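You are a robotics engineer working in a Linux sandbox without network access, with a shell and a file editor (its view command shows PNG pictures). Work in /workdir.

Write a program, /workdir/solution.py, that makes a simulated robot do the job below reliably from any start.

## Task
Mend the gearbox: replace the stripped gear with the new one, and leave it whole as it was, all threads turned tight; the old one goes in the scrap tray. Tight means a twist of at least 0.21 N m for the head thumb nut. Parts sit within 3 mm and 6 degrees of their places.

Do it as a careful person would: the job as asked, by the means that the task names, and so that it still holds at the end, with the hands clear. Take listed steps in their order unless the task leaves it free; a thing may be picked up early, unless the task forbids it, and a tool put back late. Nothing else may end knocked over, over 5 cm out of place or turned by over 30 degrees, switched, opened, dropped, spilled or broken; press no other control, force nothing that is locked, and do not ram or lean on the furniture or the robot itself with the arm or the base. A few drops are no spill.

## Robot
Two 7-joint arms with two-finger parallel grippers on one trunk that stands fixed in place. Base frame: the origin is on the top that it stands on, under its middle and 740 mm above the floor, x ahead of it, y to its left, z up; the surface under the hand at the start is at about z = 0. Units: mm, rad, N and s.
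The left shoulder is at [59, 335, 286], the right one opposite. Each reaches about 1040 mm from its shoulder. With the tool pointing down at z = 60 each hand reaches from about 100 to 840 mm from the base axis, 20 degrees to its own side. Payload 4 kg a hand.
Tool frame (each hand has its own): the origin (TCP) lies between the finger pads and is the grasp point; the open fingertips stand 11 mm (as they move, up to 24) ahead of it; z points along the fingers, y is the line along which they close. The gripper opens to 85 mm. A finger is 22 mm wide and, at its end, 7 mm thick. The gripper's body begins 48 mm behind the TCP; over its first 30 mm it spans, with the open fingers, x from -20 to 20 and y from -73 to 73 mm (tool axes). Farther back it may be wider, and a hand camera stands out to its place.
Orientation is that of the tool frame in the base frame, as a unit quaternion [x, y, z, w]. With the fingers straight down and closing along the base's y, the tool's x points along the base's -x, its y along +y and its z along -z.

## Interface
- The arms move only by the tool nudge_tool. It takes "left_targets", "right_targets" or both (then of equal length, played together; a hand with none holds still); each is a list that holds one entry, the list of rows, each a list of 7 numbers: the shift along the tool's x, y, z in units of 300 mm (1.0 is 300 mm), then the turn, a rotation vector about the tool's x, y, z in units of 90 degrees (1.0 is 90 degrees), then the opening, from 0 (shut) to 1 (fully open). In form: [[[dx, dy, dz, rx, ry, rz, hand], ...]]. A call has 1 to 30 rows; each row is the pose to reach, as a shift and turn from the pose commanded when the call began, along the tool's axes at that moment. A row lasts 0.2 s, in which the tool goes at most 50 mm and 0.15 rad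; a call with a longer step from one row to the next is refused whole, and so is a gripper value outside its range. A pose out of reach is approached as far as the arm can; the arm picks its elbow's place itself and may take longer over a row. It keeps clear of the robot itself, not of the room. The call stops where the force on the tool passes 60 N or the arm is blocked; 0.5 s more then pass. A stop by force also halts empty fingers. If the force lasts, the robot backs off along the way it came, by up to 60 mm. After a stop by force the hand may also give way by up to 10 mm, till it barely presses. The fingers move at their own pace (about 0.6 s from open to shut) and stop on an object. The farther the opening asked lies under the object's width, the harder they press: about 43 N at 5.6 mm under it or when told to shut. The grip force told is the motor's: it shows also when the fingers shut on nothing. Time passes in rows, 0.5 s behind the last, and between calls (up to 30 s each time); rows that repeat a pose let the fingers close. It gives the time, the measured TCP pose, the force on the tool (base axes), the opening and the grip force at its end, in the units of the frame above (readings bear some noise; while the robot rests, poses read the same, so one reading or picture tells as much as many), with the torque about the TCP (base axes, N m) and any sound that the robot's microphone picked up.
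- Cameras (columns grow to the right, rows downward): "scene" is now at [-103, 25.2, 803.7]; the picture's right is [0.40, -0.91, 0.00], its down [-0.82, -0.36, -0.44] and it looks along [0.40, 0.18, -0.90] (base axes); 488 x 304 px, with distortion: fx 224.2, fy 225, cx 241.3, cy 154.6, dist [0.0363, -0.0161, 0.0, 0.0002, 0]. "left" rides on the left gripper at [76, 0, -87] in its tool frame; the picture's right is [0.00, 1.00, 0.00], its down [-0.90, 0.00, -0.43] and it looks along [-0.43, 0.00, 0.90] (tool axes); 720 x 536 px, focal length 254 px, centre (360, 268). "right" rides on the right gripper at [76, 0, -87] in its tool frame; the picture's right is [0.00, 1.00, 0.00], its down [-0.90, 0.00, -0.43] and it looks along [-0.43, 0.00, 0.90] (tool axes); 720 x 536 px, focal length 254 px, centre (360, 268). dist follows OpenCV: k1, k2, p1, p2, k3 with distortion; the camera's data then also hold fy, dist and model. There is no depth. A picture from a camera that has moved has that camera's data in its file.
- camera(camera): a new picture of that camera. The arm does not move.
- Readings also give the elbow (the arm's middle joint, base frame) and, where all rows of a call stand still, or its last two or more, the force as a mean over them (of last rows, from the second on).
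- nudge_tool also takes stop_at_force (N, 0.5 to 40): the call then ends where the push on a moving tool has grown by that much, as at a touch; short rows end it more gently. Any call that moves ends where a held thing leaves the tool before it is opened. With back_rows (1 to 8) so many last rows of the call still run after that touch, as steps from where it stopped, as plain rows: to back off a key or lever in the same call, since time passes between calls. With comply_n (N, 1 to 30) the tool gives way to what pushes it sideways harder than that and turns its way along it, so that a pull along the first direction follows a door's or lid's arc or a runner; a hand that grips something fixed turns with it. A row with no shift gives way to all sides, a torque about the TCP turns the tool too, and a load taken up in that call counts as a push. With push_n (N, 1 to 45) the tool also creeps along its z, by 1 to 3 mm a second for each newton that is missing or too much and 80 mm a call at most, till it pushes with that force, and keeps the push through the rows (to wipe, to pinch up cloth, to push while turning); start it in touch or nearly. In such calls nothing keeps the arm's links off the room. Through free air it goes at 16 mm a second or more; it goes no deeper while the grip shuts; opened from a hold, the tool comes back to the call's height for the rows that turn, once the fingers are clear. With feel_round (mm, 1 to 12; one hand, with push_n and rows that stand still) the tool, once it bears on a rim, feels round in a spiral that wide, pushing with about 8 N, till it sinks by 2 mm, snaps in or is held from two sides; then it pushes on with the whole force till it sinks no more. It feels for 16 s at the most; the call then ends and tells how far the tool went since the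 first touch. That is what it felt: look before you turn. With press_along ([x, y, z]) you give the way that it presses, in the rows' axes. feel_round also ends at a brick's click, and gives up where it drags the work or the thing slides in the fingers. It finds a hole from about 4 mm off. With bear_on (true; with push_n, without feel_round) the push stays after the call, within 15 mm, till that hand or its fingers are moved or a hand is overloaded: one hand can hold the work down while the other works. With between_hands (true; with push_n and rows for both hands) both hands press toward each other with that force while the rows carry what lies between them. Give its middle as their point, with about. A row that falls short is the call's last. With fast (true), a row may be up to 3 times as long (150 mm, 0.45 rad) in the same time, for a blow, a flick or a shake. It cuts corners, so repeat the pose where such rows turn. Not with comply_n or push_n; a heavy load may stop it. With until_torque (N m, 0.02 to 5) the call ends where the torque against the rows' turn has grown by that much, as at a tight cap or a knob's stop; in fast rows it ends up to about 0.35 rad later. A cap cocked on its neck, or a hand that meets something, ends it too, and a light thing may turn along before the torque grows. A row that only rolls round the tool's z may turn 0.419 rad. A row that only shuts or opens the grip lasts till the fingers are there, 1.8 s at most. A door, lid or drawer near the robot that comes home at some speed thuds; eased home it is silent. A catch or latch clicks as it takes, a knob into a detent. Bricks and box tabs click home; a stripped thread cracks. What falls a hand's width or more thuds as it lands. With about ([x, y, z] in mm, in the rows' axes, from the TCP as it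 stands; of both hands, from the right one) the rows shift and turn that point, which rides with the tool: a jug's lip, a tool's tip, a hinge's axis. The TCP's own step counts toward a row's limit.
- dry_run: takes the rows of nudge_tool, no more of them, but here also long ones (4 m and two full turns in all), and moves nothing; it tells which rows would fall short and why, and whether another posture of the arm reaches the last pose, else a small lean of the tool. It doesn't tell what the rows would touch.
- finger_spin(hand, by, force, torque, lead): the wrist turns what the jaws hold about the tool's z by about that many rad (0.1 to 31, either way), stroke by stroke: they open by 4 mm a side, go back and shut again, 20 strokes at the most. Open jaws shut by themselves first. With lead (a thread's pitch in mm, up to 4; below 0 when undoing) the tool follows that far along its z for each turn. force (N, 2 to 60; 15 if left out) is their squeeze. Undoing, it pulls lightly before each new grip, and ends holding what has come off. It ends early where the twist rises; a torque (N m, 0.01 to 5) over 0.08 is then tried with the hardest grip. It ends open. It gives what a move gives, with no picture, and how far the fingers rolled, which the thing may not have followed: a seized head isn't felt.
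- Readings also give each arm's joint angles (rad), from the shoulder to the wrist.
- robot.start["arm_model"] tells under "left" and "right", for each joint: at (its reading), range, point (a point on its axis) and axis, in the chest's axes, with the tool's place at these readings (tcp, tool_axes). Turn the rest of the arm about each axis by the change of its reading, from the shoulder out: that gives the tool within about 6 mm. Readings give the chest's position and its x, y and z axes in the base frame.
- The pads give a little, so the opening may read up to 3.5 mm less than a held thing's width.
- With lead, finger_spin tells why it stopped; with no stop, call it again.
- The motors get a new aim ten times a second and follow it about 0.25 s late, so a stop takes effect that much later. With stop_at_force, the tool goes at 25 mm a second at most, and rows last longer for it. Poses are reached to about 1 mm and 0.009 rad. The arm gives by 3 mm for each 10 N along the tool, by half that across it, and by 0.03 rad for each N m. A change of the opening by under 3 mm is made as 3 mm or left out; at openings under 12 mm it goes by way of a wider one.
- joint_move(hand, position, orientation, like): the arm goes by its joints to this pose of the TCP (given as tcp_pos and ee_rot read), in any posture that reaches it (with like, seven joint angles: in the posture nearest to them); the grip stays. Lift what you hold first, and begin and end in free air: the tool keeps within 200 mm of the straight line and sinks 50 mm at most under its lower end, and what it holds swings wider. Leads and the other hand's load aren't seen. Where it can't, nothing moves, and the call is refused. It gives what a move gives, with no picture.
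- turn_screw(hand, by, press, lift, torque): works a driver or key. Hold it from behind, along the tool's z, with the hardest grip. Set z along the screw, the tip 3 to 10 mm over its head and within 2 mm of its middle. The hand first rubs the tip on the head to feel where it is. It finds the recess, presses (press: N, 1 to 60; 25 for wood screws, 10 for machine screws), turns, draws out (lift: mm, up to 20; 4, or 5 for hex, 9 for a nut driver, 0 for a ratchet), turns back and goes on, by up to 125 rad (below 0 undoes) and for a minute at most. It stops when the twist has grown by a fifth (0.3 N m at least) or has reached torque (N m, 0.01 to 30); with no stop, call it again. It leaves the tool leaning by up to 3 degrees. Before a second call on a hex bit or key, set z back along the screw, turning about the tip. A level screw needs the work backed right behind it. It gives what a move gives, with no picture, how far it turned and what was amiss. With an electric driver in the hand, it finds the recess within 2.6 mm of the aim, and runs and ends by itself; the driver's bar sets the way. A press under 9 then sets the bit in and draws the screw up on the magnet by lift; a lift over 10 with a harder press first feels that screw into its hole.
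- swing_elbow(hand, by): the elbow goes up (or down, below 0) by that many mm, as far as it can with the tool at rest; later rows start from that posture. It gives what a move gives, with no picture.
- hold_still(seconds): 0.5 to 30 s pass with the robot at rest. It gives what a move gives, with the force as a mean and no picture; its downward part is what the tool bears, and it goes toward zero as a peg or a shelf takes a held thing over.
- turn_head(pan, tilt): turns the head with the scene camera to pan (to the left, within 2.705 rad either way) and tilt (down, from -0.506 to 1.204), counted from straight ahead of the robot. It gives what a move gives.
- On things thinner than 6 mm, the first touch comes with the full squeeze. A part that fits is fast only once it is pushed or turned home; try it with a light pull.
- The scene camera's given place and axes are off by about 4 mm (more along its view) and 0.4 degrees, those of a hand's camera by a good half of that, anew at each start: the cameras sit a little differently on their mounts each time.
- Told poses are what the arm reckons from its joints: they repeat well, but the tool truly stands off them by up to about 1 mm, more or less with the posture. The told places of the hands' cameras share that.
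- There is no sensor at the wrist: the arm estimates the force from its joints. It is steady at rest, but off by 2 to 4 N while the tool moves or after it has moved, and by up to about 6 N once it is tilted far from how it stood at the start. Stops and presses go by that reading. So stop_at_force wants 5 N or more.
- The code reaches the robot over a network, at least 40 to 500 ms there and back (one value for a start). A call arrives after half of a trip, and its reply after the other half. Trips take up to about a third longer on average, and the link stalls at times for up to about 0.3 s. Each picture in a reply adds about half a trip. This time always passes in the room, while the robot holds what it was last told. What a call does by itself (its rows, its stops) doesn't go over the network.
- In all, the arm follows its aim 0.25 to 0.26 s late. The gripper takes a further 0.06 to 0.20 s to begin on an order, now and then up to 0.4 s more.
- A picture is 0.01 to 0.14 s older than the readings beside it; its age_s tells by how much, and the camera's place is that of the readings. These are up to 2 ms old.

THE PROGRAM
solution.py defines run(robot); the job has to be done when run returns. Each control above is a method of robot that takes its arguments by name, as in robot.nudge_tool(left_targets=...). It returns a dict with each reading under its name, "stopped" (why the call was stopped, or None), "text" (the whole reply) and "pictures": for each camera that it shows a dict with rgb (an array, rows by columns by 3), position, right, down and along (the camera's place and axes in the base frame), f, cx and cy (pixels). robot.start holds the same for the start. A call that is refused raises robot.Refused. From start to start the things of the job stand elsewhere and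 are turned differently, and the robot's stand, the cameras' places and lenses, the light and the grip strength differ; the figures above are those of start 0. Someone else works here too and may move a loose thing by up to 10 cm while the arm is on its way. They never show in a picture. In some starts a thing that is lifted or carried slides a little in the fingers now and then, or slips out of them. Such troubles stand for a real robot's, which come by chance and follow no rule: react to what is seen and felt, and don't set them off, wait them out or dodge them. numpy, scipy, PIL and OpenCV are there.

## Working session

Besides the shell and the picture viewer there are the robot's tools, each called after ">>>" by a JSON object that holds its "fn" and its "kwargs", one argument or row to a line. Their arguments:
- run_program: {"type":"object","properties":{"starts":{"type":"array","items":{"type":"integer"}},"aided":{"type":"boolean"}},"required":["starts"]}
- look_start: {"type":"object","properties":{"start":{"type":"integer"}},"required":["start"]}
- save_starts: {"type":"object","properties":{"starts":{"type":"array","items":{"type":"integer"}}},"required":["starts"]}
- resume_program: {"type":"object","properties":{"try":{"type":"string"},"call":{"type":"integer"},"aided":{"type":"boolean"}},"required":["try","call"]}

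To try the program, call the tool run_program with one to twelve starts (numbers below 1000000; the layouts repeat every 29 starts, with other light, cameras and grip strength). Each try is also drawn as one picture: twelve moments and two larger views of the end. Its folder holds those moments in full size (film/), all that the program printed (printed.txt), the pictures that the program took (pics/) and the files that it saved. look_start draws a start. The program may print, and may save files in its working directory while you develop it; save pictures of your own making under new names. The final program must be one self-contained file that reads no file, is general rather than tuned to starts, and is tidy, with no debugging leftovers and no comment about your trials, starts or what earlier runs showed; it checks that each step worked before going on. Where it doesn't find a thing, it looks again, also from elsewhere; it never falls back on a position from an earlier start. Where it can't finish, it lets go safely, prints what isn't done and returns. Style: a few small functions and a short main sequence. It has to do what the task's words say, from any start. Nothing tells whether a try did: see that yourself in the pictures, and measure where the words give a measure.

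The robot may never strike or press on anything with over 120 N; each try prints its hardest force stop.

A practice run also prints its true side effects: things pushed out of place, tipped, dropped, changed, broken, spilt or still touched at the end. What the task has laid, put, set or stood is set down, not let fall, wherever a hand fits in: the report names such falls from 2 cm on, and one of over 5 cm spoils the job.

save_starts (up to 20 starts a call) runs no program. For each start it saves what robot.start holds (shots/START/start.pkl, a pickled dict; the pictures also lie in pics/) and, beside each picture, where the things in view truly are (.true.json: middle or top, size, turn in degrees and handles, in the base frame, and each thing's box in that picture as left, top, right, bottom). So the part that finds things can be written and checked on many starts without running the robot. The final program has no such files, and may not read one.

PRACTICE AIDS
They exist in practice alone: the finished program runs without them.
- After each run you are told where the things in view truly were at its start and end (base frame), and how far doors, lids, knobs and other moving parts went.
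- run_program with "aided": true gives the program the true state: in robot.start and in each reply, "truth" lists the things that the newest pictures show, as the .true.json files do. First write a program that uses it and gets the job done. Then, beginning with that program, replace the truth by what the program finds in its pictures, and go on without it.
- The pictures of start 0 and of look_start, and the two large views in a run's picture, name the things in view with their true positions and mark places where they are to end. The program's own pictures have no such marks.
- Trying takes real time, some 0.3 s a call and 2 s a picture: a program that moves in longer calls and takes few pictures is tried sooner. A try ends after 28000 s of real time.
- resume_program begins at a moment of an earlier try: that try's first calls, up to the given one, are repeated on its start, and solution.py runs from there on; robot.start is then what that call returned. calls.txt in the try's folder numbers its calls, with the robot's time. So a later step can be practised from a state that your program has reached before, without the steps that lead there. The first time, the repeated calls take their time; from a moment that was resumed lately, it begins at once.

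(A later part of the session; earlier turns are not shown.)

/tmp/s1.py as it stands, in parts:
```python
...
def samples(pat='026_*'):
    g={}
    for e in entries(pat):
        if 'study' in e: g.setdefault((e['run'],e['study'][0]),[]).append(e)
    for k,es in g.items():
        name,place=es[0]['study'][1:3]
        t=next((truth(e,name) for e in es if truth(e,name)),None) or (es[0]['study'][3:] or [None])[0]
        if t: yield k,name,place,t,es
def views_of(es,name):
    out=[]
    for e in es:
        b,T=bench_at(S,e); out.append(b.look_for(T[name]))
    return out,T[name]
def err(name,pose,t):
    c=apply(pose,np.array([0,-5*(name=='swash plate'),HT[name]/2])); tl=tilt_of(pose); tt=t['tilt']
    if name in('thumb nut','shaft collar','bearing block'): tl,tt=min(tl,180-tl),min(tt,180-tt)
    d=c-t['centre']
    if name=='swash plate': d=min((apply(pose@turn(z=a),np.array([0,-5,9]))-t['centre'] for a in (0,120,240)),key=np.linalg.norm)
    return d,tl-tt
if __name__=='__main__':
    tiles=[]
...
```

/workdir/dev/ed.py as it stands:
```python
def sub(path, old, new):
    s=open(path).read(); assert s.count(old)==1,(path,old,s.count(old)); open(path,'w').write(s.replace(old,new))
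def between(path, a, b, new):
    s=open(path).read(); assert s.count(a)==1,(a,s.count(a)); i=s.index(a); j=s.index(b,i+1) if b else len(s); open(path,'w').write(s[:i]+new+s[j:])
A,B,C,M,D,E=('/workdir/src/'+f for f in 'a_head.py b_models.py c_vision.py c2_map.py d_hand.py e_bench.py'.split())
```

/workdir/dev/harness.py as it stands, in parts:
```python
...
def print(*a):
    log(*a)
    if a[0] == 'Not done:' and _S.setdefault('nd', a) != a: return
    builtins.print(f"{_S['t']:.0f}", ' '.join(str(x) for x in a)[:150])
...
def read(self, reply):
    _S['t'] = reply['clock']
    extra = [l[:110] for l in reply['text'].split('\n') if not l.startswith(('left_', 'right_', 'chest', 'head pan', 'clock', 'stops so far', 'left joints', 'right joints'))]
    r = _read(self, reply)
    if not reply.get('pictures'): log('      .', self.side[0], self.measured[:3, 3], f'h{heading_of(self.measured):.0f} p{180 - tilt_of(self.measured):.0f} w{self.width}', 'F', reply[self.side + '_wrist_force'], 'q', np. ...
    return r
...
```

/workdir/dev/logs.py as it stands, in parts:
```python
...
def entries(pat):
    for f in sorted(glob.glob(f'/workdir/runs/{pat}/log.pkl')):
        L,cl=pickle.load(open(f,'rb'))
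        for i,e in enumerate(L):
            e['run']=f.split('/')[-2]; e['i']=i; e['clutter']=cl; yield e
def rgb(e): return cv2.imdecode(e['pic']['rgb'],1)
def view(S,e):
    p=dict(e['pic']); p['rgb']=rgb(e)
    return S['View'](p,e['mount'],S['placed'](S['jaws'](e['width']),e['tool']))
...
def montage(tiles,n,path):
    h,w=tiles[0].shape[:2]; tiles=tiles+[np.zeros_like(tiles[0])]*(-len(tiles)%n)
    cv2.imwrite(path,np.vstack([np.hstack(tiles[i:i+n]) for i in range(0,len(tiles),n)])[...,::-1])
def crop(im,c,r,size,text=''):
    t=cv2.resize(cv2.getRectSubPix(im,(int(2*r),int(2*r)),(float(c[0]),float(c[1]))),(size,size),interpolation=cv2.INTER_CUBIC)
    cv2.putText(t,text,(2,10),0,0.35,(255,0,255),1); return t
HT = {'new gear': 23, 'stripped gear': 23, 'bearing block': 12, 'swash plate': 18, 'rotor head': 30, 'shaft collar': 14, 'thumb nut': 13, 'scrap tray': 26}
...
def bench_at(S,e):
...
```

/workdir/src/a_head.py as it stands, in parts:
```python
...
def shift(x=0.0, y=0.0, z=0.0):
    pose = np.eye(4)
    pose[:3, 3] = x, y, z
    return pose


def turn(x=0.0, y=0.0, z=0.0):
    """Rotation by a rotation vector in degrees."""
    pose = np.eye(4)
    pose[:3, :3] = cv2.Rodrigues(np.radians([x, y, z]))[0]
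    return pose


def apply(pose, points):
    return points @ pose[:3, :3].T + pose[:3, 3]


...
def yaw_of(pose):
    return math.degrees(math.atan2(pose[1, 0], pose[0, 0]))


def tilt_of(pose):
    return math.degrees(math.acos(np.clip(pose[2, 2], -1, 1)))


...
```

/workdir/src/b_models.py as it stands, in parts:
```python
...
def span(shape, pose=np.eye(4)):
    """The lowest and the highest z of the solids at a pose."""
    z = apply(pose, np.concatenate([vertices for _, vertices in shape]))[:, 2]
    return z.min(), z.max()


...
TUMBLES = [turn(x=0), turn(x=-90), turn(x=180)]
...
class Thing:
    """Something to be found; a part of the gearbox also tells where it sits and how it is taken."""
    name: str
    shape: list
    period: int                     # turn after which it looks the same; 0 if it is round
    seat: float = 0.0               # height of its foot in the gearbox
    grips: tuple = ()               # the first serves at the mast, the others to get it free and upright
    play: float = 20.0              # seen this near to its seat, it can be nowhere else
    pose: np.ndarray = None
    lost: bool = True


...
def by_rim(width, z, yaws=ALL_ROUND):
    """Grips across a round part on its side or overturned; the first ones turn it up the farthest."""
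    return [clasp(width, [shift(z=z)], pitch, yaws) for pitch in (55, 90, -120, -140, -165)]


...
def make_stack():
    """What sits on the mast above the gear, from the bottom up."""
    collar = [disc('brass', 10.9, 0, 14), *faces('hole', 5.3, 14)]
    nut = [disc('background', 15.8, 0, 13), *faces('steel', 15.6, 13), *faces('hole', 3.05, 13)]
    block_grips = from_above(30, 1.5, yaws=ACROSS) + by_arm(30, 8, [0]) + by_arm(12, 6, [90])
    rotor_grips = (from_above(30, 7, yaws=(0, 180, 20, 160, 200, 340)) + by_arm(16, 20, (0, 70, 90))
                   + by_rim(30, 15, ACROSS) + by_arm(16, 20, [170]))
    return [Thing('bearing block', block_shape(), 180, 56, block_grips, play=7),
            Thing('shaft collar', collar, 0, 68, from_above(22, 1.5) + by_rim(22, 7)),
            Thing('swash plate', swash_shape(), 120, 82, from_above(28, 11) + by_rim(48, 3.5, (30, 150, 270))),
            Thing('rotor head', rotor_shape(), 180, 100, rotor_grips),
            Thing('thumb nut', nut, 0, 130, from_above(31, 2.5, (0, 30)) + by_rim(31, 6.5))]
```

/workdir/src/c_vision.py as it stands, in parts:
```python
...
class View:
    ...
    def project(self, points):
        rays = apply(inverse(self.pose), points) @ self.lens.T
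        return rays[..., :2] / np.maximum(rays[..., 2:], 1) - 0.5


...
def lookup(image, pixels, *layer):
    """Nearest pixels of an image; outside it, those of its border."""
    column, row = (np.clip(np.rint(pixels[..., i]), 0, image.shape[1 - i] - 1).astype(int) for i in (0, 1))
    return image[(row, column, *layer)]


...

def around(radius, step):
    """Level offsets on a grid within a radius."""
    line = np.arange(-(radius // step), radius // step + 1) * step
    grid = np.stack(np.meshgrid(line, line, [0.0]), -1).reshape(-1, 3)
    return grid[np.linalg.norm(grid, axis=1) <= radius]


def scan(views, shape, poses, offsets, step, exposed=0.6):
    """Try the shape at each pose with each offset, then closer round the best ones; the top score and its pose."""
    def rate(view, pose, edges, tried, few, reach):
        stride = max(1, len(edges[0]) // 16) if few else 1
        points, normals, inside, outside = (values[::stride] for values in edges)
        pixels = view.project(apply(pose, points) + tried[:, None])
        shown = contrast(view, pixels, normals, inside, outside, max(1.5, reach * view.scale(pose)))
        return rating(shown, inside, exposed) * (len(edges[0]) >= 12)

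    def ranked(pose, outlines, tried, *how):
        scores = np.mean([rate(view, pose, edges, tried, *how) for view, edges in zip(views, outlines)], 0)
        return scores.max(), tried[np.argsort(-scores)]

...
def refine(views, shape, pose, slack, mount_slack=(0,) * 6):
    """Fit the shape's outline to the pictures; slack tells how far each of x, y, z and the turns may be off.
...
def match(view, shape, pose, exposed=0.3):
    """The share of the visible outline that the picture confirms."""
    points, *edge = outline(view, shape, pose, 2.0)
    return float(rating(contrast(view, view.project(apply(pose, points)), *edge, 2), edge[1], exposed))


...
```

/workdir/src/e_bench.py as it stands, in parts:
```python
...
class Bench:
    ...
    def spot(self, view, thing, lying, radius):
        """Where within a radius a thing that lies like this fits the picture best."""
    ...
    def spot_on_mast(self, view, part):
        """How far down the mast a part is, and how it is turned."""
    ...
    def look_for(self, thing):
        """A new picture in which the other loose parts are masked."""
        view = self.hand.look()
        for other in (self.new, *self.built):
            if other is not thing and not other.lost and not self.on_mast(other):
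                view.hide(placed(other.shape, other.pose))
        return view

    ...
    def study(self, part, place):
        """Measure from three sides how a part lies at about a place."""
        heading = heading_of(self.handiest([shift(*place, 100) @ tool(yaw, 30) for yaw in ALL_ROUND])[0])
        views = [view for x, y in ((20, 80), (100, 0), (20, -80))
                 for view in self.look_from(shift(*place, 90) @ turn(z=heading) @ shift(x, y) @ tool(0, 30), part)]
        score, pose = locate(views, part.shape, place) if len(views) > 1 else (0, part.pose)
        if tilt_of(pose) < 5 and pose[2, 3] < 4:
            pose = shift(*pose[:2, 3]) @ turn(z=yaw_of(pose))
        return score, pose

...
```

View /workdir/m.png

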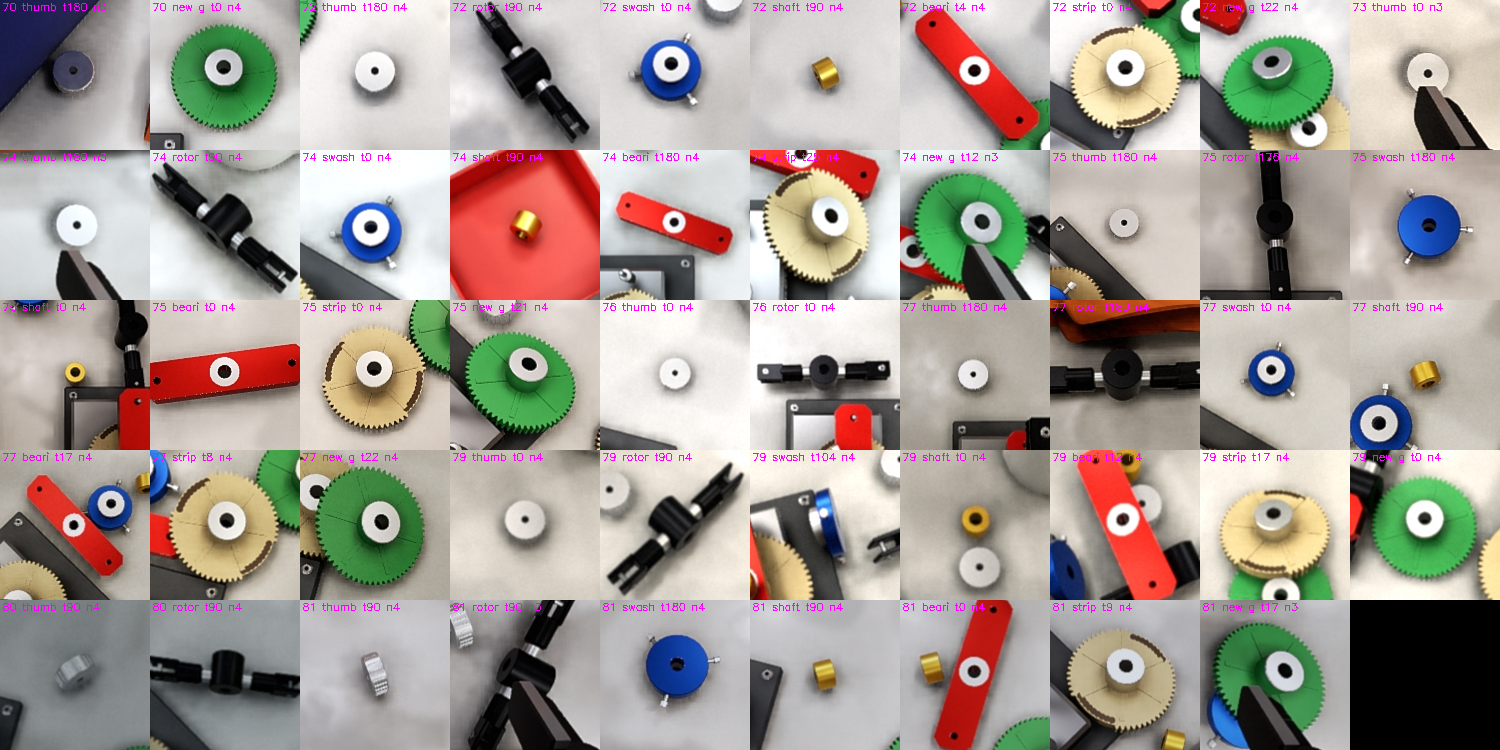

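```bash
cd /workdir; cat > /tmp/s2.py <<'EOF'
exec(open('/tmp/s1.py').read().split("if __name__")[0])
def block3(r,step,lo,hi): return np.concatenate([around(r, step) + (0, 0, z) for z in np.arange(lo, hi+.1, step)])
def locate(views, thing, place, K=3):
    shape=thing.shape; middle=shift(z=-span(shape)[1] / 2); offsets=block3(20,4,0,44); found=[]
    for tumble in TUMBLES:
        level=abs(tumble[2,2])>.7
        yaws=range(0,(thing.period or 1) if level else 360,10)
        leans=[(0,0)]+[(20*math.cos(a),20*math.sin(a)) for a in np.radians(range(0,360,60))] if level else [(0,0)]
        poses=[turn(z=yaw)@turn(*lean,0)@tumble@middle for yaw in yaws for lean in leans]
        c=sorted((scan(views, shape, [shift(*place,-span(shape,p)[0])@p], offsets, 4) for p in poses),key=lambda f:-f[0])[:K]
        for s,pose in c:
            for _ in range(2): pose,_=refine(views, shape, pose, (5, 5, 5, 10, 10, 10))
            found.append((np.mean([match(view, shape, pose) for view in views]), pose, s))
    return found
if __name__=='__main__':
  from multiprocessing import Pool
  def job(a):
    k,name,place,t,es=a
    views,th=views_of(es[:3],name); t0=time.time(); f=locate(views,th,place)
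    best=max(f,key=lambda x:x[0]-tilt_of(x[1])/3000); d,dt=err(name,best[1],t); bad=np.abs(d).max()>3 or abs(dt)>6
    return bad,f"{'BAD' if bad else '   '} {k[0][-2:]} {name[:5]} t{t['tilt']:3d} s{best[0]:.2f} d{d} dt{dt:.0f} {time.time()-t0:.0f}s |"+' '.join(f"{s:.2f}/{tilt_of(p):.0f}" for s,p,_ in (f if bad else [max(f[i:i+3],key=lambda x:x[0]) for i in (0,3,6) if f[i:i+3]]))
  with Pool(2) as P: R=P.map(job,list(samples()),1)
  for b,l in sorted(R,key=lambda r:r[1][7:12]): print(l)
  print(sum(b for b,_ in R))
EOF
export OMP_NUM_THREADS=1 OPENBLAS_NUM_THREADS=1; time python3 /tmp/s2.py
```

```text
    72 beari t  4 s0.99 d[ 0. -0.  2.] dt2 13s |0.99/6 0.46/123 0.99/174
    74 beari t180 s1.00 d[ 1. -1.  0.] dt2 10s |1.00/2 0.77/31 1.00/178
    75 beari t  0 s1.00 d[ 0. -0.  1.] dt1 12s |1.00/1 0.64/145 1.00/179
    77 beari t 17 s0.97 d[ 1.  1. -0.] dt-1 12s |0.97/16 0.50/116 0.97/164
    79 beari t 12 s0.92 d[ 0. -1.  2.] dt4 12s |0.92/16 0.92/164 0.92/165
    81 beari t  0 s0.97 d[ 0. -1.  0.] dt1 13s |0.97/1 0.57/138 0.97/179
    70 new g t  0 s1.00 d[ 1. -1.  1.] dt1 3s |1.00/1 0.23/85 0.68/179
    72 new g t 22 s0.98 d[-0. -0.  1.] dt1 3s |0.98/23 0.22/96 0.57/156
    74 new g t 12 s0.97 d[ 1. -0.  1.] dt1 4s |0.97/13 0.18/88 0.59/167
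    75 new g t 21 s0.98 d[ 1. -0.  2.] dt0 4s |0.98/21 0.16/77 0.59/159
    77 new g t 22 s0.98 d[ 1.  1. -0.] dt1 3s |0.98/23 0.25/90 0.67/156
    79 new g t  0 s0.94 d[-0. -1.  0.] dt1 4s |0.94/1 0.18/97 0.62/177
    81 new g t 17 s0.99 d[0. 0. 0.] dt1 3s |0.99/18 0.23/109 0.61/161
    72 rotor t 90 s0.83 d[-1.  0.  1.] dt-1 12s |0.76/6 0.83/89 0.71/173
    74 rotor t 90 s0.84 d[-1. -2.  0.] dt0 12s |0.76/10 0.84/90 0.73/174
    75 rotor t176 s0.92 d[ 0. -0.  1.] dt1 14s |0.80/11 0.63/105 0.92/177
    76 rotor t  0 s0.94 d[ 1. -1.  1.] dt0 13s |0.94/0 0.63/92 0.78/177
    77 rotor t180 s0.93 d[ 2.  1. -0.] dt-1 12s |0.87/0 0.65/99 0.93/179
    79 rotor t 90 s0.84 d[ 0. -1.  0.] dt-0 13s |0.73/6 0.84/90 0.71/173
    80 rotor t 90 s0.88 d[-2. -0.  0.] dt3 14s |0.76/7 0.88/93 0.75/175
    81 rotor t 90 s0.83 d[-0.  0.  0.] dt0 13s |0.75/6 0.83/90 0.77/174
    72 shaft t 90 s0.88 d[-0. -0.  1.] dt-0 2s |0.87/89 0.87/90 0.88/90
    74 shaft t 90 s0.46 d[1. 0. 1.] dt-2 3s |0.26/18 0.46/88 0.25/162
    75 shaft t  0 s0.99 d[-0. -1.  1.] dt2 2s |0.99/2 0.50/95 0.99/178
    77 shaft t 90 s0.88 d[ 0.  1. -0.] dt-2 3s |0.64/77 0.88/89 0.88/92
    79 shaft t  0 s0.97 d[-0. -1.  2.] dt1 2s |0.97/1 0.37/100 0.96/178
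    81 shaft t 90 s0.86 d[ 0. -0. -0.] dt-0 3s |0.84/89 0.86/90 0.86/90
    72 strip t  0 s0.86 d[-0.  0.  1.] dt2 3s |0.86/2 0.28/101 0.58/178
    74 strip t 25 s0.79 d[ 1. -2.  0.] dt0 3s |0.79/25 0.22/99 0.52/154
    75 strip t  0 s0.86 d[-0. -1.  0.] dt1 4s |0.86/1 0.22/91 0.59/180
    77 strip t  8 s0.69 d[1. 0. 0.] dt0 4s |0.69/8 0.23/89 0.44/172
    79 strip t 17 s0.89 d[ 0. -1.  0.] dt1 3s |0.89/18 0.19/92 0.44/161
    81 strip t  9 s0.77 d[ 1. -1.  0.] dt1 3s |0.77/10 0.19/92 0.39/166
    72 swash t  0 s0.94 d[ 0. -0.  2.] dt0 9s |0.94/0 0.37/107 0.76/162
    74 swash t  0 s0.92 d[ 1. -0.  0.] dt0 10s |0.92/0 0.32/81 0.79/164
    75 swash t180 s0.89 d[-0. -0.  1.] dt-2 10s |0.54/2 0.47/112 0.89/178
    77 swash t  0 s0.93 d[ 1.  1. -0.] dt0 11s |0.93/0 0.34/89 0.78/164
    79 swash t104 s0.70 d[ 0. -1.  1.] dt-0 9s |0.28/29 0.70/104 0.24/165
    81 swash t180 s0.87 d[ 0. -0. -0.] dt-1 9s |0.49/2 0.45/110 0.87/179
BAD 70 thumb t180 s0.89 d[0. 0. 3.] dt8 2s |0.89/8 0.89/8 0.88/7 0.21/81 0.35/95 0.14/94 0.89/172 0.89/172 0.89/172
    72 thumb t180 s0.93 d[-0.  0.  1.] dt2 2s |0.93/2 0.92/178 0.92/178
    73 thumb t  0 s0.99 d[ 1. -1.  1.] dt1 2s |0.99/1 0.31/87 0.99/179
    74 thumb t180 s0.99 d[ 1. -0. -0.] dt2 2s |0.99/2 0.70/26 0.99/178
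    75 thumb t180 s0.98 d[ 0. -1. -0.] dt2 2s |0.98/2 0.98/3 0.98/178
    76 thumb t  0 s0.94 d[0. 1. 1.] dt1 3s |0.94/1 0.94/179 0.94/179
    77 thumb t180 s0.99 d[ 2.  1. -0.] dt1 2s |0.99/1 0.99/2 0.99/179
    79 thumb t  0 s0.99 d[ 0. -2. -0.] dt2 2s |0.99/2 0.99/2 0.99/178
BAD 80 thumb t 90 s0.49 d[ 3.  1. -4.] dt-64 3s |0.49/49 0.49/26 0.44/51 0.14/77 0.12/105 0.27/83 0.48/131 0.49/153 0.43/158
BAD 81 thumb t 90 s0.48 d[7. 5. 8.] dt-82 3s |0.48/8 0.44/27 0.48/9 0.31/83 0.30/97 0.11/98 0.47/169 0.25/142 0.36/129
3
real	2m52.326s
user	5m6.880s
sys	0m2.778s
```

```bash
cd /workdir; export OMP_NUM_THREADS=1 OPENBLAS_NUM_THREADS=1; sed -e 's/K=3/K=1/' -e 's/for i in (0,3,6) if f\[i:i+3\]/for i in (0,)/' -e 's/range(2): pose/range(1): pose/' /tmp/s2.py > /tmp/s3.py; python3 /tmp/s3.py | grep "BAD\|rotor\|^[0-9]"; sed -e 's/K=3/K=1/' -e 's/for i in (0,3,6) if f\[i:i+3\]/for i in (0,)/' /tmp/s2.py > /tmp/s3.py; python3 /tmp/s3.py | grep "BAD\|rotor\|^[0-9]"
```

```text
    72 rotor t 90 s0.83 d[-1.  0.  1.] dt-1 12s |0.83/89
    74 rotor t 90 s0.84 d[-1. -2.  0.] dt0 12s |0.84/90
    75 rotor t176 s0.92 d[ 0. -0.  1.] dt1 11s |0.92/177
    76 rotor t  0 s0.94 d[ 1. -1.  1.] dt0 11s |0.94/0
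    77 rotor t180 s0.93 d[ 2.  1. -0.] dt-1 11s |0.93/179
    79 rotor t 90 s0.84 d[ 0. -1.  0.] dt-0 12s |0.84/90
    80 rotor t 90 s0.88 d[-2. -0.  0.] dt3 11s |0.88/93
    81 rotor t 90 s0.82 d[-0.  0.  0.] dt0 11s |0.82/90
BAD 70 thumb t180 s0.88 d[0. 0. 3.] dt7 1s |0.88/7 0.33/84 0.88/172
BAD 80 thumb t 90 s0.50 d[-2.  0.  0.] dt-42 1s |0.50/48 0.28/82 0.49/132
BAD 81 thumb t 90 s0.47 d[8. 4. 8.] dt-86 1s |0.47/4 0.28/83 0.48/177
3
    72 rotor t 90 s0.83 d[-1.  0.  1.] dt-1 12s |0.83/89
    74 rotor t 90 s0.84 d[-1. -2.  0.] dt0 12s |0.84/90
    75 rotor t176 s0.92 d[ 0. -0.  1.] dt1 12s |0.92/177
    76 rotor t  0 s0.94 d[ 1. -1.  1.] dt0 12s |0.94/0
    77 rotor t180 s0.93 d[2. 1. 0.] dt-1 12s |0.93/179
    79 rotor t 90 s0.84 d[ 0. -1.  0.] dt-0 13s |0.84/90
    80 rotor t 90 s0.88 d[-2. -0.  0.] dt3 13s |0.88/93
    81 rotor t 90 s0.83 d[-0.  0.  0.] dt0 13s |0.83/90
BAD 70 thumb t180 s0.89 d[0. 0. 3.] dt8 1s |0.89/8 0.21/81 0.89/172
BAD 80 thumb t 90 s0.49 d[-3.  0.  0.] dt-41 2s |0.49/49 0.14/77 0.48/131
BAD 81 thumb t 90 s0.48 d[7. 5. 8.] dt-82 2s |0.48/8 0.31/83 0.47/169
3
```

```bash
cd /workdir; export OMP_NUM_THREADS=1 OPENBLAS_NUM_THREADS=1; sed -e "s/views,th=views_of(es\[:3\],name);/views,th=views_of(es[:3],name); th.shape=[disc('steel', 15.8, 0, 13), *faces('hole', 3.05, 13)];/" -e "s/list(samples())/[s for s in samples() if s[1]=='thumb nut']/" /tmp/s3.py > /tmp/s4.py; python3 /tmp/s4.py; cat > /tmp/s5.py <<'EOF'
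exec(open('/tmp/s1.py').read().split("if __name__")[0])
tiles=[]
for k,name,place,t,es in samples():
    if name=='thumb nut' and t['tilt']==90:
        for e in es:
            v=view(S,e); c=v.project(np.array(t['centre'],float)); tiles.append(crop(rgb(e),c,40,240,f"{k[0][-2:]}"))
montage(tiles,4,'/workdir/m.png')
EOF
python3 /tmp/s5.py
```

```text
    70 thumb t180 s0.84 d[1. 0. 3.] dt5 2s |0.84/175
BAD 72 thumb t180 s0.71 d[-1. -0.  4.] dt16 2s |0.71/16 0.39/125 0.75/169
    73 thumb t  0 s0.96 d[ 1. -1.  1.] dt6 2s |0.96/6
    74 thumb t180 s0.95 d[ 2. -0. -0.] dt5 2s |0.96/176
    75 thumb t180 s0.92 d[-1. -1.  1.] dt6 2s |0.92/6
BAD 76 thumb t  0 s0.89 d[-1.  2.  1.] dt23 2s |0.81/8 0.89/157 0.77/173
BAD 77 thumb t180 s0.90 d[1. 1. 2.] dt9 2s |0.90/9 0.60/60 0.89/173
BAD 79 thumb t  0 s0.86 d[ 0. -2.  3.] dt12 1s |0.86/12 0.21/100 0.86/168
BAD 80 thumb t 90 s0.52 d[ 1.  2. -4.] dt-73 2s |0.52/17 0.17/67 0.51/164
BAD 81 thumb t 90 s0.40 d[ 2.  1. -3.] dt-52 2s |0.40/38 0.39/85 0.41/144
6
```

View /workdir/m.png

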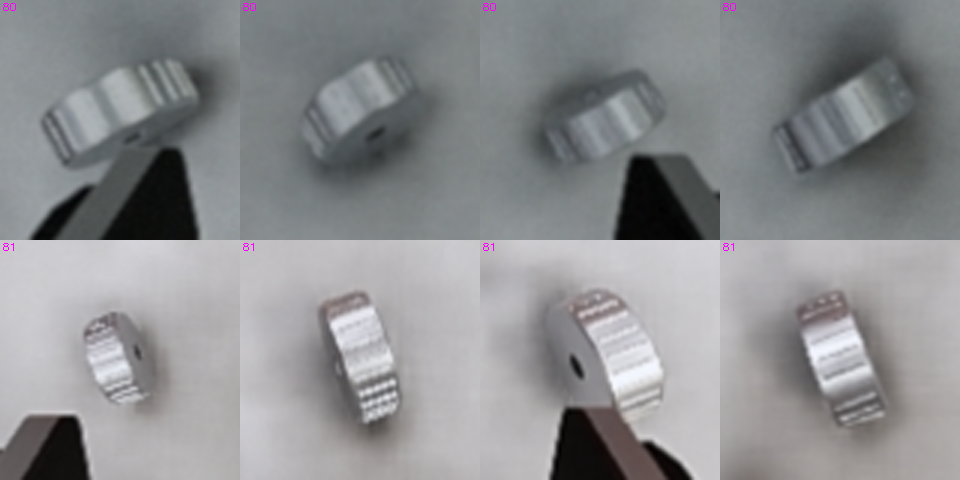

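```bash
cd /workdir; export OMP_NUM_THREADS=1 OPENBLAS_NUM_THREADS=1; python3 - <<'EOF'
exec(open('/workdir/dev/ed.py').read())
sub(C, "scores = np.mean([rate(view, pose, edges, tried, *how) for view, edges in zip(views, outlines)], 0)", "scores = best_two([rate(view, pose, edges, tried, *how) for view, edges in zip(views, outlines)])")
sub(C, "def around(", '''def best_two(scores):
    """One score from those of several views, of which some may be poor."""
    return np.sort(scores, 0)[-2:].mean(0)


def around(''')
between(C, "def locate(", None, '''def locate(views, thing, place):
    """How well a thing matches that lies in any way at about a place, and its pose."""
    shape, found = thing.shape, []
    offsets = np.concatenate([around(20, 4) + (0, 0, z) for z in range(0, 48, 4)])
    for tumble in TUMBLES:
        level = abs(tumble[2, 2]) > 0.7
        leans = [turn()] + [turn(z=yaw) @ turn(x=20) @ turn(z=-yaw) for yaw in range(0, 360 * level, 60)]
        turns = [turn(z=yaw) @ lean @ tumble @ shift(z=-span(shape)[1] / 2)
                 for yaw in range(0, (thing.period or 1) if level else 360, 10) for lean in leans]
        _, pose = scan(views, shape, [shift(*place, -span(shape, pose)[0]) @ pose for pose in turns], offsets, 4)
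        pose, _ = refine(views, shape, pose, (5, 5, 5, 10, 10, 10))
        found.append((best_two([match(view, shape, pose) for view in views]) - tilt_of(pose) / 6000, pose))
    return max(found, key=lambda found: found[0])


''')
sub(E, "locate(views, part.shape, place)", "locate(views, part, place)")
EOF
cat > /tmp/s6.py <<'EOF'
exec(open('/tmp/s1.py').read().split("if __name__")[0])
from multiprocessing import Pool
def job(a):
    k,name,place,t,es=a
    views,th=views_of(es[:3],name); t0=time.time(); s,p=locate(views,th,place)
    d,dt=err(name,p,t); bad=np.abs(d).max()>3 or abs(dt)>5
    return bad,f"{'BAD' if bad else '   '} {k[0][-2:]} {name[:5]} t{t['tilt']:3d} s{s:.2f} d{d} dt{dt:.0f} t{tilt_of(p):.0f} {time.time()-t0:.0f}s"
with Pool(2) as P: R=P.map(job,list(samples(*sys.argv[1:])),1)
for b,l in sorted(R,key=lambda r:r[1][7:12]):
    if b or float(l.split(' s')[-1][:4] if ' s0' not in l and ' s1' not in l else l[l.index(' s0' if ' s0' in l else ' s1')+2:][:4])<0.8 or 'rotor' in l or 'thumb' in l: print(l)
print(sum(b for b,_ in R),len(R))
EOF
python3 /tmp/s6.py
```

```text
    72 rotor t 90 s0.85 d[-1.  0.  1.] dt-1 t89 11s
    74 rotor t 90 s0.86 d[-1. -2.  0.] dt0 t90 13s
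    75 rotor t176 s0.91 d[ 0. -0.  1.] dt1 t177 11s
    76 rotor t  0 s0.96 d[ 1. -1.  1.] dt0 t0 12s
    77 rotor t180 s0.91 d[ 2.  1. -0.] dt-1 t179 11s
    79 rotor t 90 s0.84 d[ 0. -1.  0.] dt-0 t90 12s
    80 rotor t 90 s0.88 d[-2. -0.  0.] dt3 t93 12s
    81 rotor t 90 s0.82 d[-0.  0.  0.] dt0 t90 12s
    74 shaft t 90 s0.43 d[1. 1. 1.] dt-1 t89 1s
    77 strip t  8 s0.69 d[1. 0. 0.] dt0 t8 2s
    81 strip t  9 s0.79 d[ 1. -1.  0.] dt1 t10 2s
    79 swash t104 s0.77 d[ 1. -2. -1.] dt-3 t101 8s
BAD 70 thumb t180 s0.92 d[0. 0. 3.] dt7 t7 1s
    72 thumb t180 s0.97 d[-0.  0.  1.] dt2 t2 1s
    73 thumb t  0 s0.99 d[ 1. -1.  1.] dt1 t1 1s
    74 thumb t180 s0.99 d[ 1. -0. -0.] dt2 t2 1s
    75 thumb t180 s0.99 d[ 0. -1. -0.] dt2 t2 1s
    76 thumb t  0 s0.99 d[0. 1. 1.] dt1 t1 1s
    77 thumb t180 s0.99 d[ 2.  1. -0.] dt1 t1 1s
    79 thumb t  0 s0.99 d[ 0. -2. -0.] dt2 t2 1s
BAD 80 thumb t 90 s0.58 d[-2.  0.  0.] dt-42 t48 1s
    81 thumb t 90 s0.56 d[ 0. -1.  1.] dt-2 t92 1s
2 49
```

```bash
cd /workdir; export OMP_NUM_THREADS=1 OPENBLAS_NUM_THREADS=1; python3 - <<'EOF'
exec(open('/workdir/dev/ed.py').read())
sub(C, '''        found.append((best_two([match(view, shape, pose) for view in views]) - tilt_of(pose) / 6000, pose))
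''', '''        if thing.reversible and tilt_of(pose) > 90:
            pose = pose @ turn(x=180) @ shift(z=-span(shape)[1])
        found.append((best_two([match(view, shape, pose) for view in views]), pose))
''')
sub(B, "    play: float = 20.0 ", "    reversible: bool = False        # the same with either end up\n    play: float = 20.0 ")
sub(B, "block_grips, play=7)", "block_grips, True, play=7)")
sub(B, "by_rim(22, 7))", "by_rim(22, 7), True)")
sub(B, "by_rim(31, 6.5))", "by_rim(31, 6.5), True)")
EOF
cat > /tmp/s7.py <<'EOF'
exec(open('/tmp/s1.py').read().split("if __name__")[0])
from multiprocessing import Pool
def job(e):
    n,name,t=e['wide']; b,T=bench_at(S,e); th=T[name]; v=b.look_for(th); t0=time.time()
    here = shift(*th.pose[:2, 3]) @ turn(z=yaw_of(th.pose))
    found = [b.spot(v, th, here @ way, 200) for way in TUMBLES]
    s,p=max(found,key=lambda f:f[0]); c=apply(p,np.array([0,0,HT[name]/2])); m=b.spot_on_mast(v,th)[0]
    d=np.linalg.norm((c-t['centre'])[:2]); px=v.project(np.array(t['centre'],float)); hid=lookup(v.hidden,px)
    return (e['run'][-2:],name[:5],t['tilt'],n),f"s{s:.2f} d{d:3.0f} m{m:.2f} {'H' if hid else ' '} far{np.linalg.norm(here[:2,3]-t['centre'][:2]):3.0f}",d<20 and s>0.44, d>20 and s>.44
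with Pool(2) as P: R=P.map(job,[e for e in entries('026_*') if 'wide' in e and e['wide'][2]],1)
for k,g in itertools.groupby(R,lambda r:r[0]):
    g=list(g)
    if not g[0][2] or any(r[3] for r in g): print(*k[:3],' | '.join(r[1] for r in g))
print(len(R))
EOF
time python3 /tmp/s7.py
```

```text
70 thumb 180 s0.54 d302 m0.43   far326 | s0.69 d299 m0.22 H far326
72 new g 22 s0.43 d  4 m0.01   far 20 | s0.55 d  4 m0.01   far 20
74 strip 25 s0.34 d  4 m0.04   far 43 | s0.46 d  9 m0.03   far 43
75 new g 21 s0.41 d  5 m0.01   far 24 | s0.33 d  4 m0.02   far 24
80 thumb 90 s0.68 d174 m0.46   far 44 | s0.75 d226 m0.18   far 44
81 new g 17 s0.40 d  2 m0.01   far 22 | s0.41 d  3 m0.00   far 22
92
real	1m32.560s
user	2m54.170s
sys	0m2.472s
```

```bash
cd /workdir; cat build.sh; wc -l src/*.py; cat src/a_head.py src/b_models.py
```

```text
#!/bin/sh
cd /workdir; cat src/a_head.py src/b_models.py src/c_vision.py src/c2_map.py src/d_hand.py src/e_bench.py "$@" > solution.py; python3 -m py_compile solution.py && wc -l solution.py; rm -rf __pycache__
   76 src/a_head.py
  179 src/b_models.py
   48 src/c2_map.py
  227 src/c_vision.py
  182 src/d_hand.py
  405 src/e_bench.py
 1117 total
"""Replace the stripped gear of the gearbox, working with the left hand and its camera.

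Units are mm, N and degrees unless a name says otherwise. A pose is a 4 x 4 matrix in the
base frame; the frame of a part has its origin in the middle of its foot and z along its bore.
"""
import itertools
import math
from contextlib import suppress
from dataclasses import dataclass

import cv2
import numpy as np
from scipy.ndimage import maximum_filter1d
from scipy.optimize import least_squares
from scipy.spatial import ConvexHull
from scipy.spatial.transform import Rotation


# ---------------------------------------------------------------- poses

def shift(x=0.0, y=0.0, z=0.0):
    pose = np.eye(4)
    pose[:3, 3] = x, y, z
    return pose


def turn(x=0.0, y=0.0, z=0.0):
    """Rotation by a rotation vector in degrees."""
    pose = np.eye(4)
    pose[:3, :3] = cv2.Rodrigues(np.radians([x, y, z]))[0]
    return pose


def apply(pose, points):
    return points @ pose[:3, :3].T + pose[:3, 3]


def inverse(pose):
    return np.linalg.inv(pose)


def rotvec(pose):
    return Rotation.from_matrix(pose[:3, :3]).as_rotvec(degrees=True)


def yaw_of(pose):
    return math.degrees(math.atan2(pose[1, 0], pose[0, 0]))


def tilt_of(pose):
    return math.degrees(math.acos(np.clip(pose[2, 2], -1, 1)))


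def nudged(pose, by):
    """Shift a pose and turn it about its own origin, both along the base axes."""
    return shift(*(pose[:3, 3] + by[:3])) @ turn(*by[3:]) @ shift(*-pose[:3, 3]) @ pose


def change(start, goal):
    """The nudge that takes one pose to another."""
    return np.r_[goal[:3, 3] - start[:3, 3], rotvec(goal @ inverse(start))]


def at_height(pose, z):
    return shift(z=z - pose[2, 3]) @ pose


def wrap(angle, period=360):
    return (angle + period / 2) % period - period / 2


def apart(a, b):
    """Horizontal distance between two poses."""
    return float(np.linalg.norm(a[:2, 3] - b[:2, 3]))


# ---------------------------------------------------------------- shapes

# Each colour's log(R, G, B) less the table's, and weights on these that rise by about 1 into it.
COLOURS = {
    'background': ((-9.0, -9.0, -9.0), (0.0, 0.0, 0.0)),
    'hole': ((-9.0, -9.0, -9.0), (-0.2, -0.2, -0.2)),
    'steel': ((-0.4, -0.4, -0.4), (0.2, 0.2, 0.2)),
    'black': ((-1.7, -1.7, -1.7), (-0.4, -0.4, -0.4)),
    'red': ((-0.1, -1.4, -1.5), (0.8, -0.4, -0.4)),
    'green': ((-1.0, -0.3, -0.8), (-1.0, 1.6, -0.6)),
    'blue': ((-1.7, -1.1, -0.5), (-0.8, 0.0, 0.8)),
    'brass': ((-0.3, -0.5, -1.2), (0.0, 1.2, -1.2)),
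    'tan': ((-0.25, -0.35, -0.65), (-0.4, 3.5, -3.1)),
}
TINTS, WEIGHTS = np.array(list(COLOURS.values())).transpose(1, 0, 2)
BACKGROUND, HOLE, STEEL = range(3)


def prism(colour, corners, z0, z1, at=np.eye(4)):
    """A convex solid: its colour and its vertices."""
    return colour, apply(at, np.array([(x, y, z) for z in (z0, z1) for x, y in corners], float))


def box(colour, x, y, z0, z1, at=np.eye(4)):
    return prism(colour, [(-x, -y), (x, -y), (x, y), (-x, y)], z0, z1, at)


def disc(colour, radius, z0, z1, at=np.eye(4)):
    angles = np.linspace(0, 2 * math.pi, 36, endpoint=False)
    return prism(colour, radius * np.c_[np.cos(angles), np.sin(angles)], z0, z1, at)


def rod(colour, radius, start, end, height, yaw):
    """A level cylinder that points away from the bore."""
    return disc(colour, radius, start, end, turn(z=yaw) @ shift(z=height) @ turn(y=90))


def faces(colour, radius, height, at=np.eye(4)):
    """A round mark on both ends of a part."""
    return [disc(colour, radius, z, z, at) for z in (0, height)]


def gear_shape(colour):
    return [disc(colour, 40.7, 0, 9), disc('steel', 14, 22, 23), *faces('hole', 5.3, 23)]


def block_shape():
    corners = [(i * x, j * y) for x, y in ((64, 9), (58, 15)) for i in (1, -1) for j in (1, -1)]
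    return [prism('red', corners, 0, 12), *faces('steel', 11.7, 12)]


def swash_shape():
    pins = [rod('steel', *size, 5, yaw) for size in ((1.5, 24, 29), (2.6, 29, 34)) for yaw in (30, 150, 270)]
    return [disc('blue', 23.8, 0, 9.5), disc('steel', 14.2, 17, 18), *faces('hole', 5.3, 18), *pins]


def rotor_shape():
    solids = [disc('black', 15, 0, 30)]
    for yaw in (0, 180):
        fork = turn(z=yaw) @ shift(x=55)
        solids += [rod('steel', 6, 15, 22, 20, yaw), rod('black', 8, 22, 43, 20, yaw),
                   box('black', 12, 8, 12, 15, fork), box('black', 12, 8.1, 25, 27.5, fork)]
    return solids


def placed(shape, pose):
    return [(colour, apply(pose, vertices)) for colour, vertices in shape]


def cloud(shape, spacing=5.0):
    """Points that fill the solids."""
    points = []
    for _, vertices in shape:
        lines = (np.linspace(low, high, 2 + int((high - low) / spacing))
                 for low, high in zip(vertices.min(0), vertices.max(0)))
        grid = np.stack(np.meshgrid(*lines), -1).reshape(-1, 3)
        planes = ConvexHull(vertices, qhull_options='QJ').equations
        points += [vertices, grid[(grid @ planes[:, :3].T + planes[:, 3]).max(1) < 0.01]]
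    return np.concatenate(points)


def span(shape, pose=np.eye(4)):
    """The lowest and the highest z of the solids at a pose."""
    z = apply(pose, np.concatenate([vertices for _, vertices in shape]))[:, 2]
    return z.min(), z.max()


PIN_TOP = 70
MAST_SHOULDER = 129
MAST_TOP = 142
THREAD_START = 136
THREAD_TURNS = 6
TRAY_FLOOR = 4
PLATE = [box('black', 80, 65, 0, 6), disc('brass', 7, 32, 42, shift(y=49))]
FRAME = [*PLATE, box('steel', 61, 44, 6, 30, shift(y=12)), disc('steel', 5, 30, MAST_TOP),
         *(disc('steel', radius, 30, top, shift(x)) for x in (-52, 52) for radius, top in ((6, 56), (2.5, PIN_TOP)))]
TRAY = [box('red', 65, 65, 0, 26)]
TRAY_WALLS = [box('red', 65, 65, 0, TRAY_FLOOR),
              *(box('red', 2.5, 65, 0, 26, turn(z=yaw) @ shift(62.5)) for yaw in range(0, 360, 90))]


# ---------------------------------------------------------------- parts and their grips

ALL_ROUND = range(0, 360, 15)
ACROSS = (0, 180)
TUMBLES = [turn(x=0), turn(x=-90), turn(x=180)]


def tool(yaw, pitch=0.0):
    """Fingers down; with pitch the wrist leans toward yaw and the camera comes over the fingertips."""
    return turn(z=yaw) @ turn(y=180 + pitch)


def tip_ahead(opening):
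    """How far the fingertips stand ahead of the TCP."""
    return 53 * math.sqrt(1 - (opening / 114 - 0.079) ** 2) - 28.8


@dataclass(eq=False)
class Grip:
    width: float                    # between the jaws
    poses: list                     # of the tool in the frame of the part, all as good


@dataclass(eq=False)
class Thing:
    """Something to be found; a part of the gearbox also tells where it sits and how it is taken."""
    name: str
    shape: list
    period: int                     # turn after which it looks the same; 0 if it is round
    seat: float = 0.0               # height of its foot in the gearbox
    grips: tuple = ()               # the first serves at the mast, the others to get it free and upright
    reversible: bool = False        # the same with either end up
    play: float = 20.0              # seen this near to its seat, it can be nowhere else
    pose: np.ndarray = None
    lost: bool = True


def clasp(width, frames, pitch, yaws, depth=6):
    """A grip with the wrist toward one of the yaws and the fingertips this far past the origin of one of the frames."""
    reach = shift(z=depth - tip_ahead(width))
    return Grip(width, [frame @ tool(yaw + 180 * (pitch < 0), pitch) @ reach for frame in frames for yaw in yaws])


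def from_above(width, lip, pitches=(30, 0), yaws=ALL_ROUND):
    """Grips on an upright part, the fingertips lip above its foot; with pitch the mast passes the palm."""
    heights = (lip + 10 * math.cos(lean) + 11 * math.sin(lean) for lean in np.radians(pitches))
    return [clasp(width, [shift(z=z)], pitch, yaws, 10) for pitch, z in zip(pitches, heights)]


def by_rim(width, z, yaws=ALL_ROUND):
    """Grips across a round part on its side or overturned; the first ones turn it up the farthest."""
    return [clasp(width, [shift(z=z)], pitch, yaws) for pitch in (55, 90, -120, -140, -165)]


def by_arm(width, z, rolls):
    """Grips beside the middle of a long part, rolled about its length."""
    return [clasp(width, [shift(x, 0, z) @ turn(x=angle) for x in (33, -33) for angle in {roll, -roll}], 0, ACROSS)
            for roll in rolls]


def make_gear(name, colour):
    return Thing(name, gear_shape(colour), 0, 32, from_above(28, 10) + by_rim(81, 4.5))


def make_stack():
    """What sits on the mast above the gear, from the bottom up."""
    collar = [disc('brass', 10.9, 0, 14), *faces('hole', 5.3, 14)]
    nut = [disc('background', 15.8, 0, 13), *faces('steel', 15.6, 13), *faces('hole', 3.05, 13)]
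    block_grips = from_above(30, 1.5, yaws=ACROSS) + by_arm(30, 8, [0]) + by_arm(12, 6, [90])
    rotor_grips = (from_above(30, 7, yaws=(0, 180, 20, 160, 200, 340)) + by_arm(16, 20, (0, 70, 90))
                   + by_rim(30, 15, ACROSS) + by_arm(16, 20, [170]))
    return [Thing('bearing block', block_shape(), 180, 56, block_grips, True, play=7),
            Thing('shaft collar', collar, 0, 68, from_above(22, 1.5) + by_rim(22, 7), True),
            Thing('swash plate', swash_shape(), 120, 82, from_above(28, 11) + by_rim(48, 3.5, (30, 150, 270))),
            Thing('rotor head', rotor_shape(), 180, 100, rotor_grips),
            Thing('thumb nut', nut, 0, 130, from_above(31, 2.5, (0, 30)) + by_rim(31, 6.5), True)]
```

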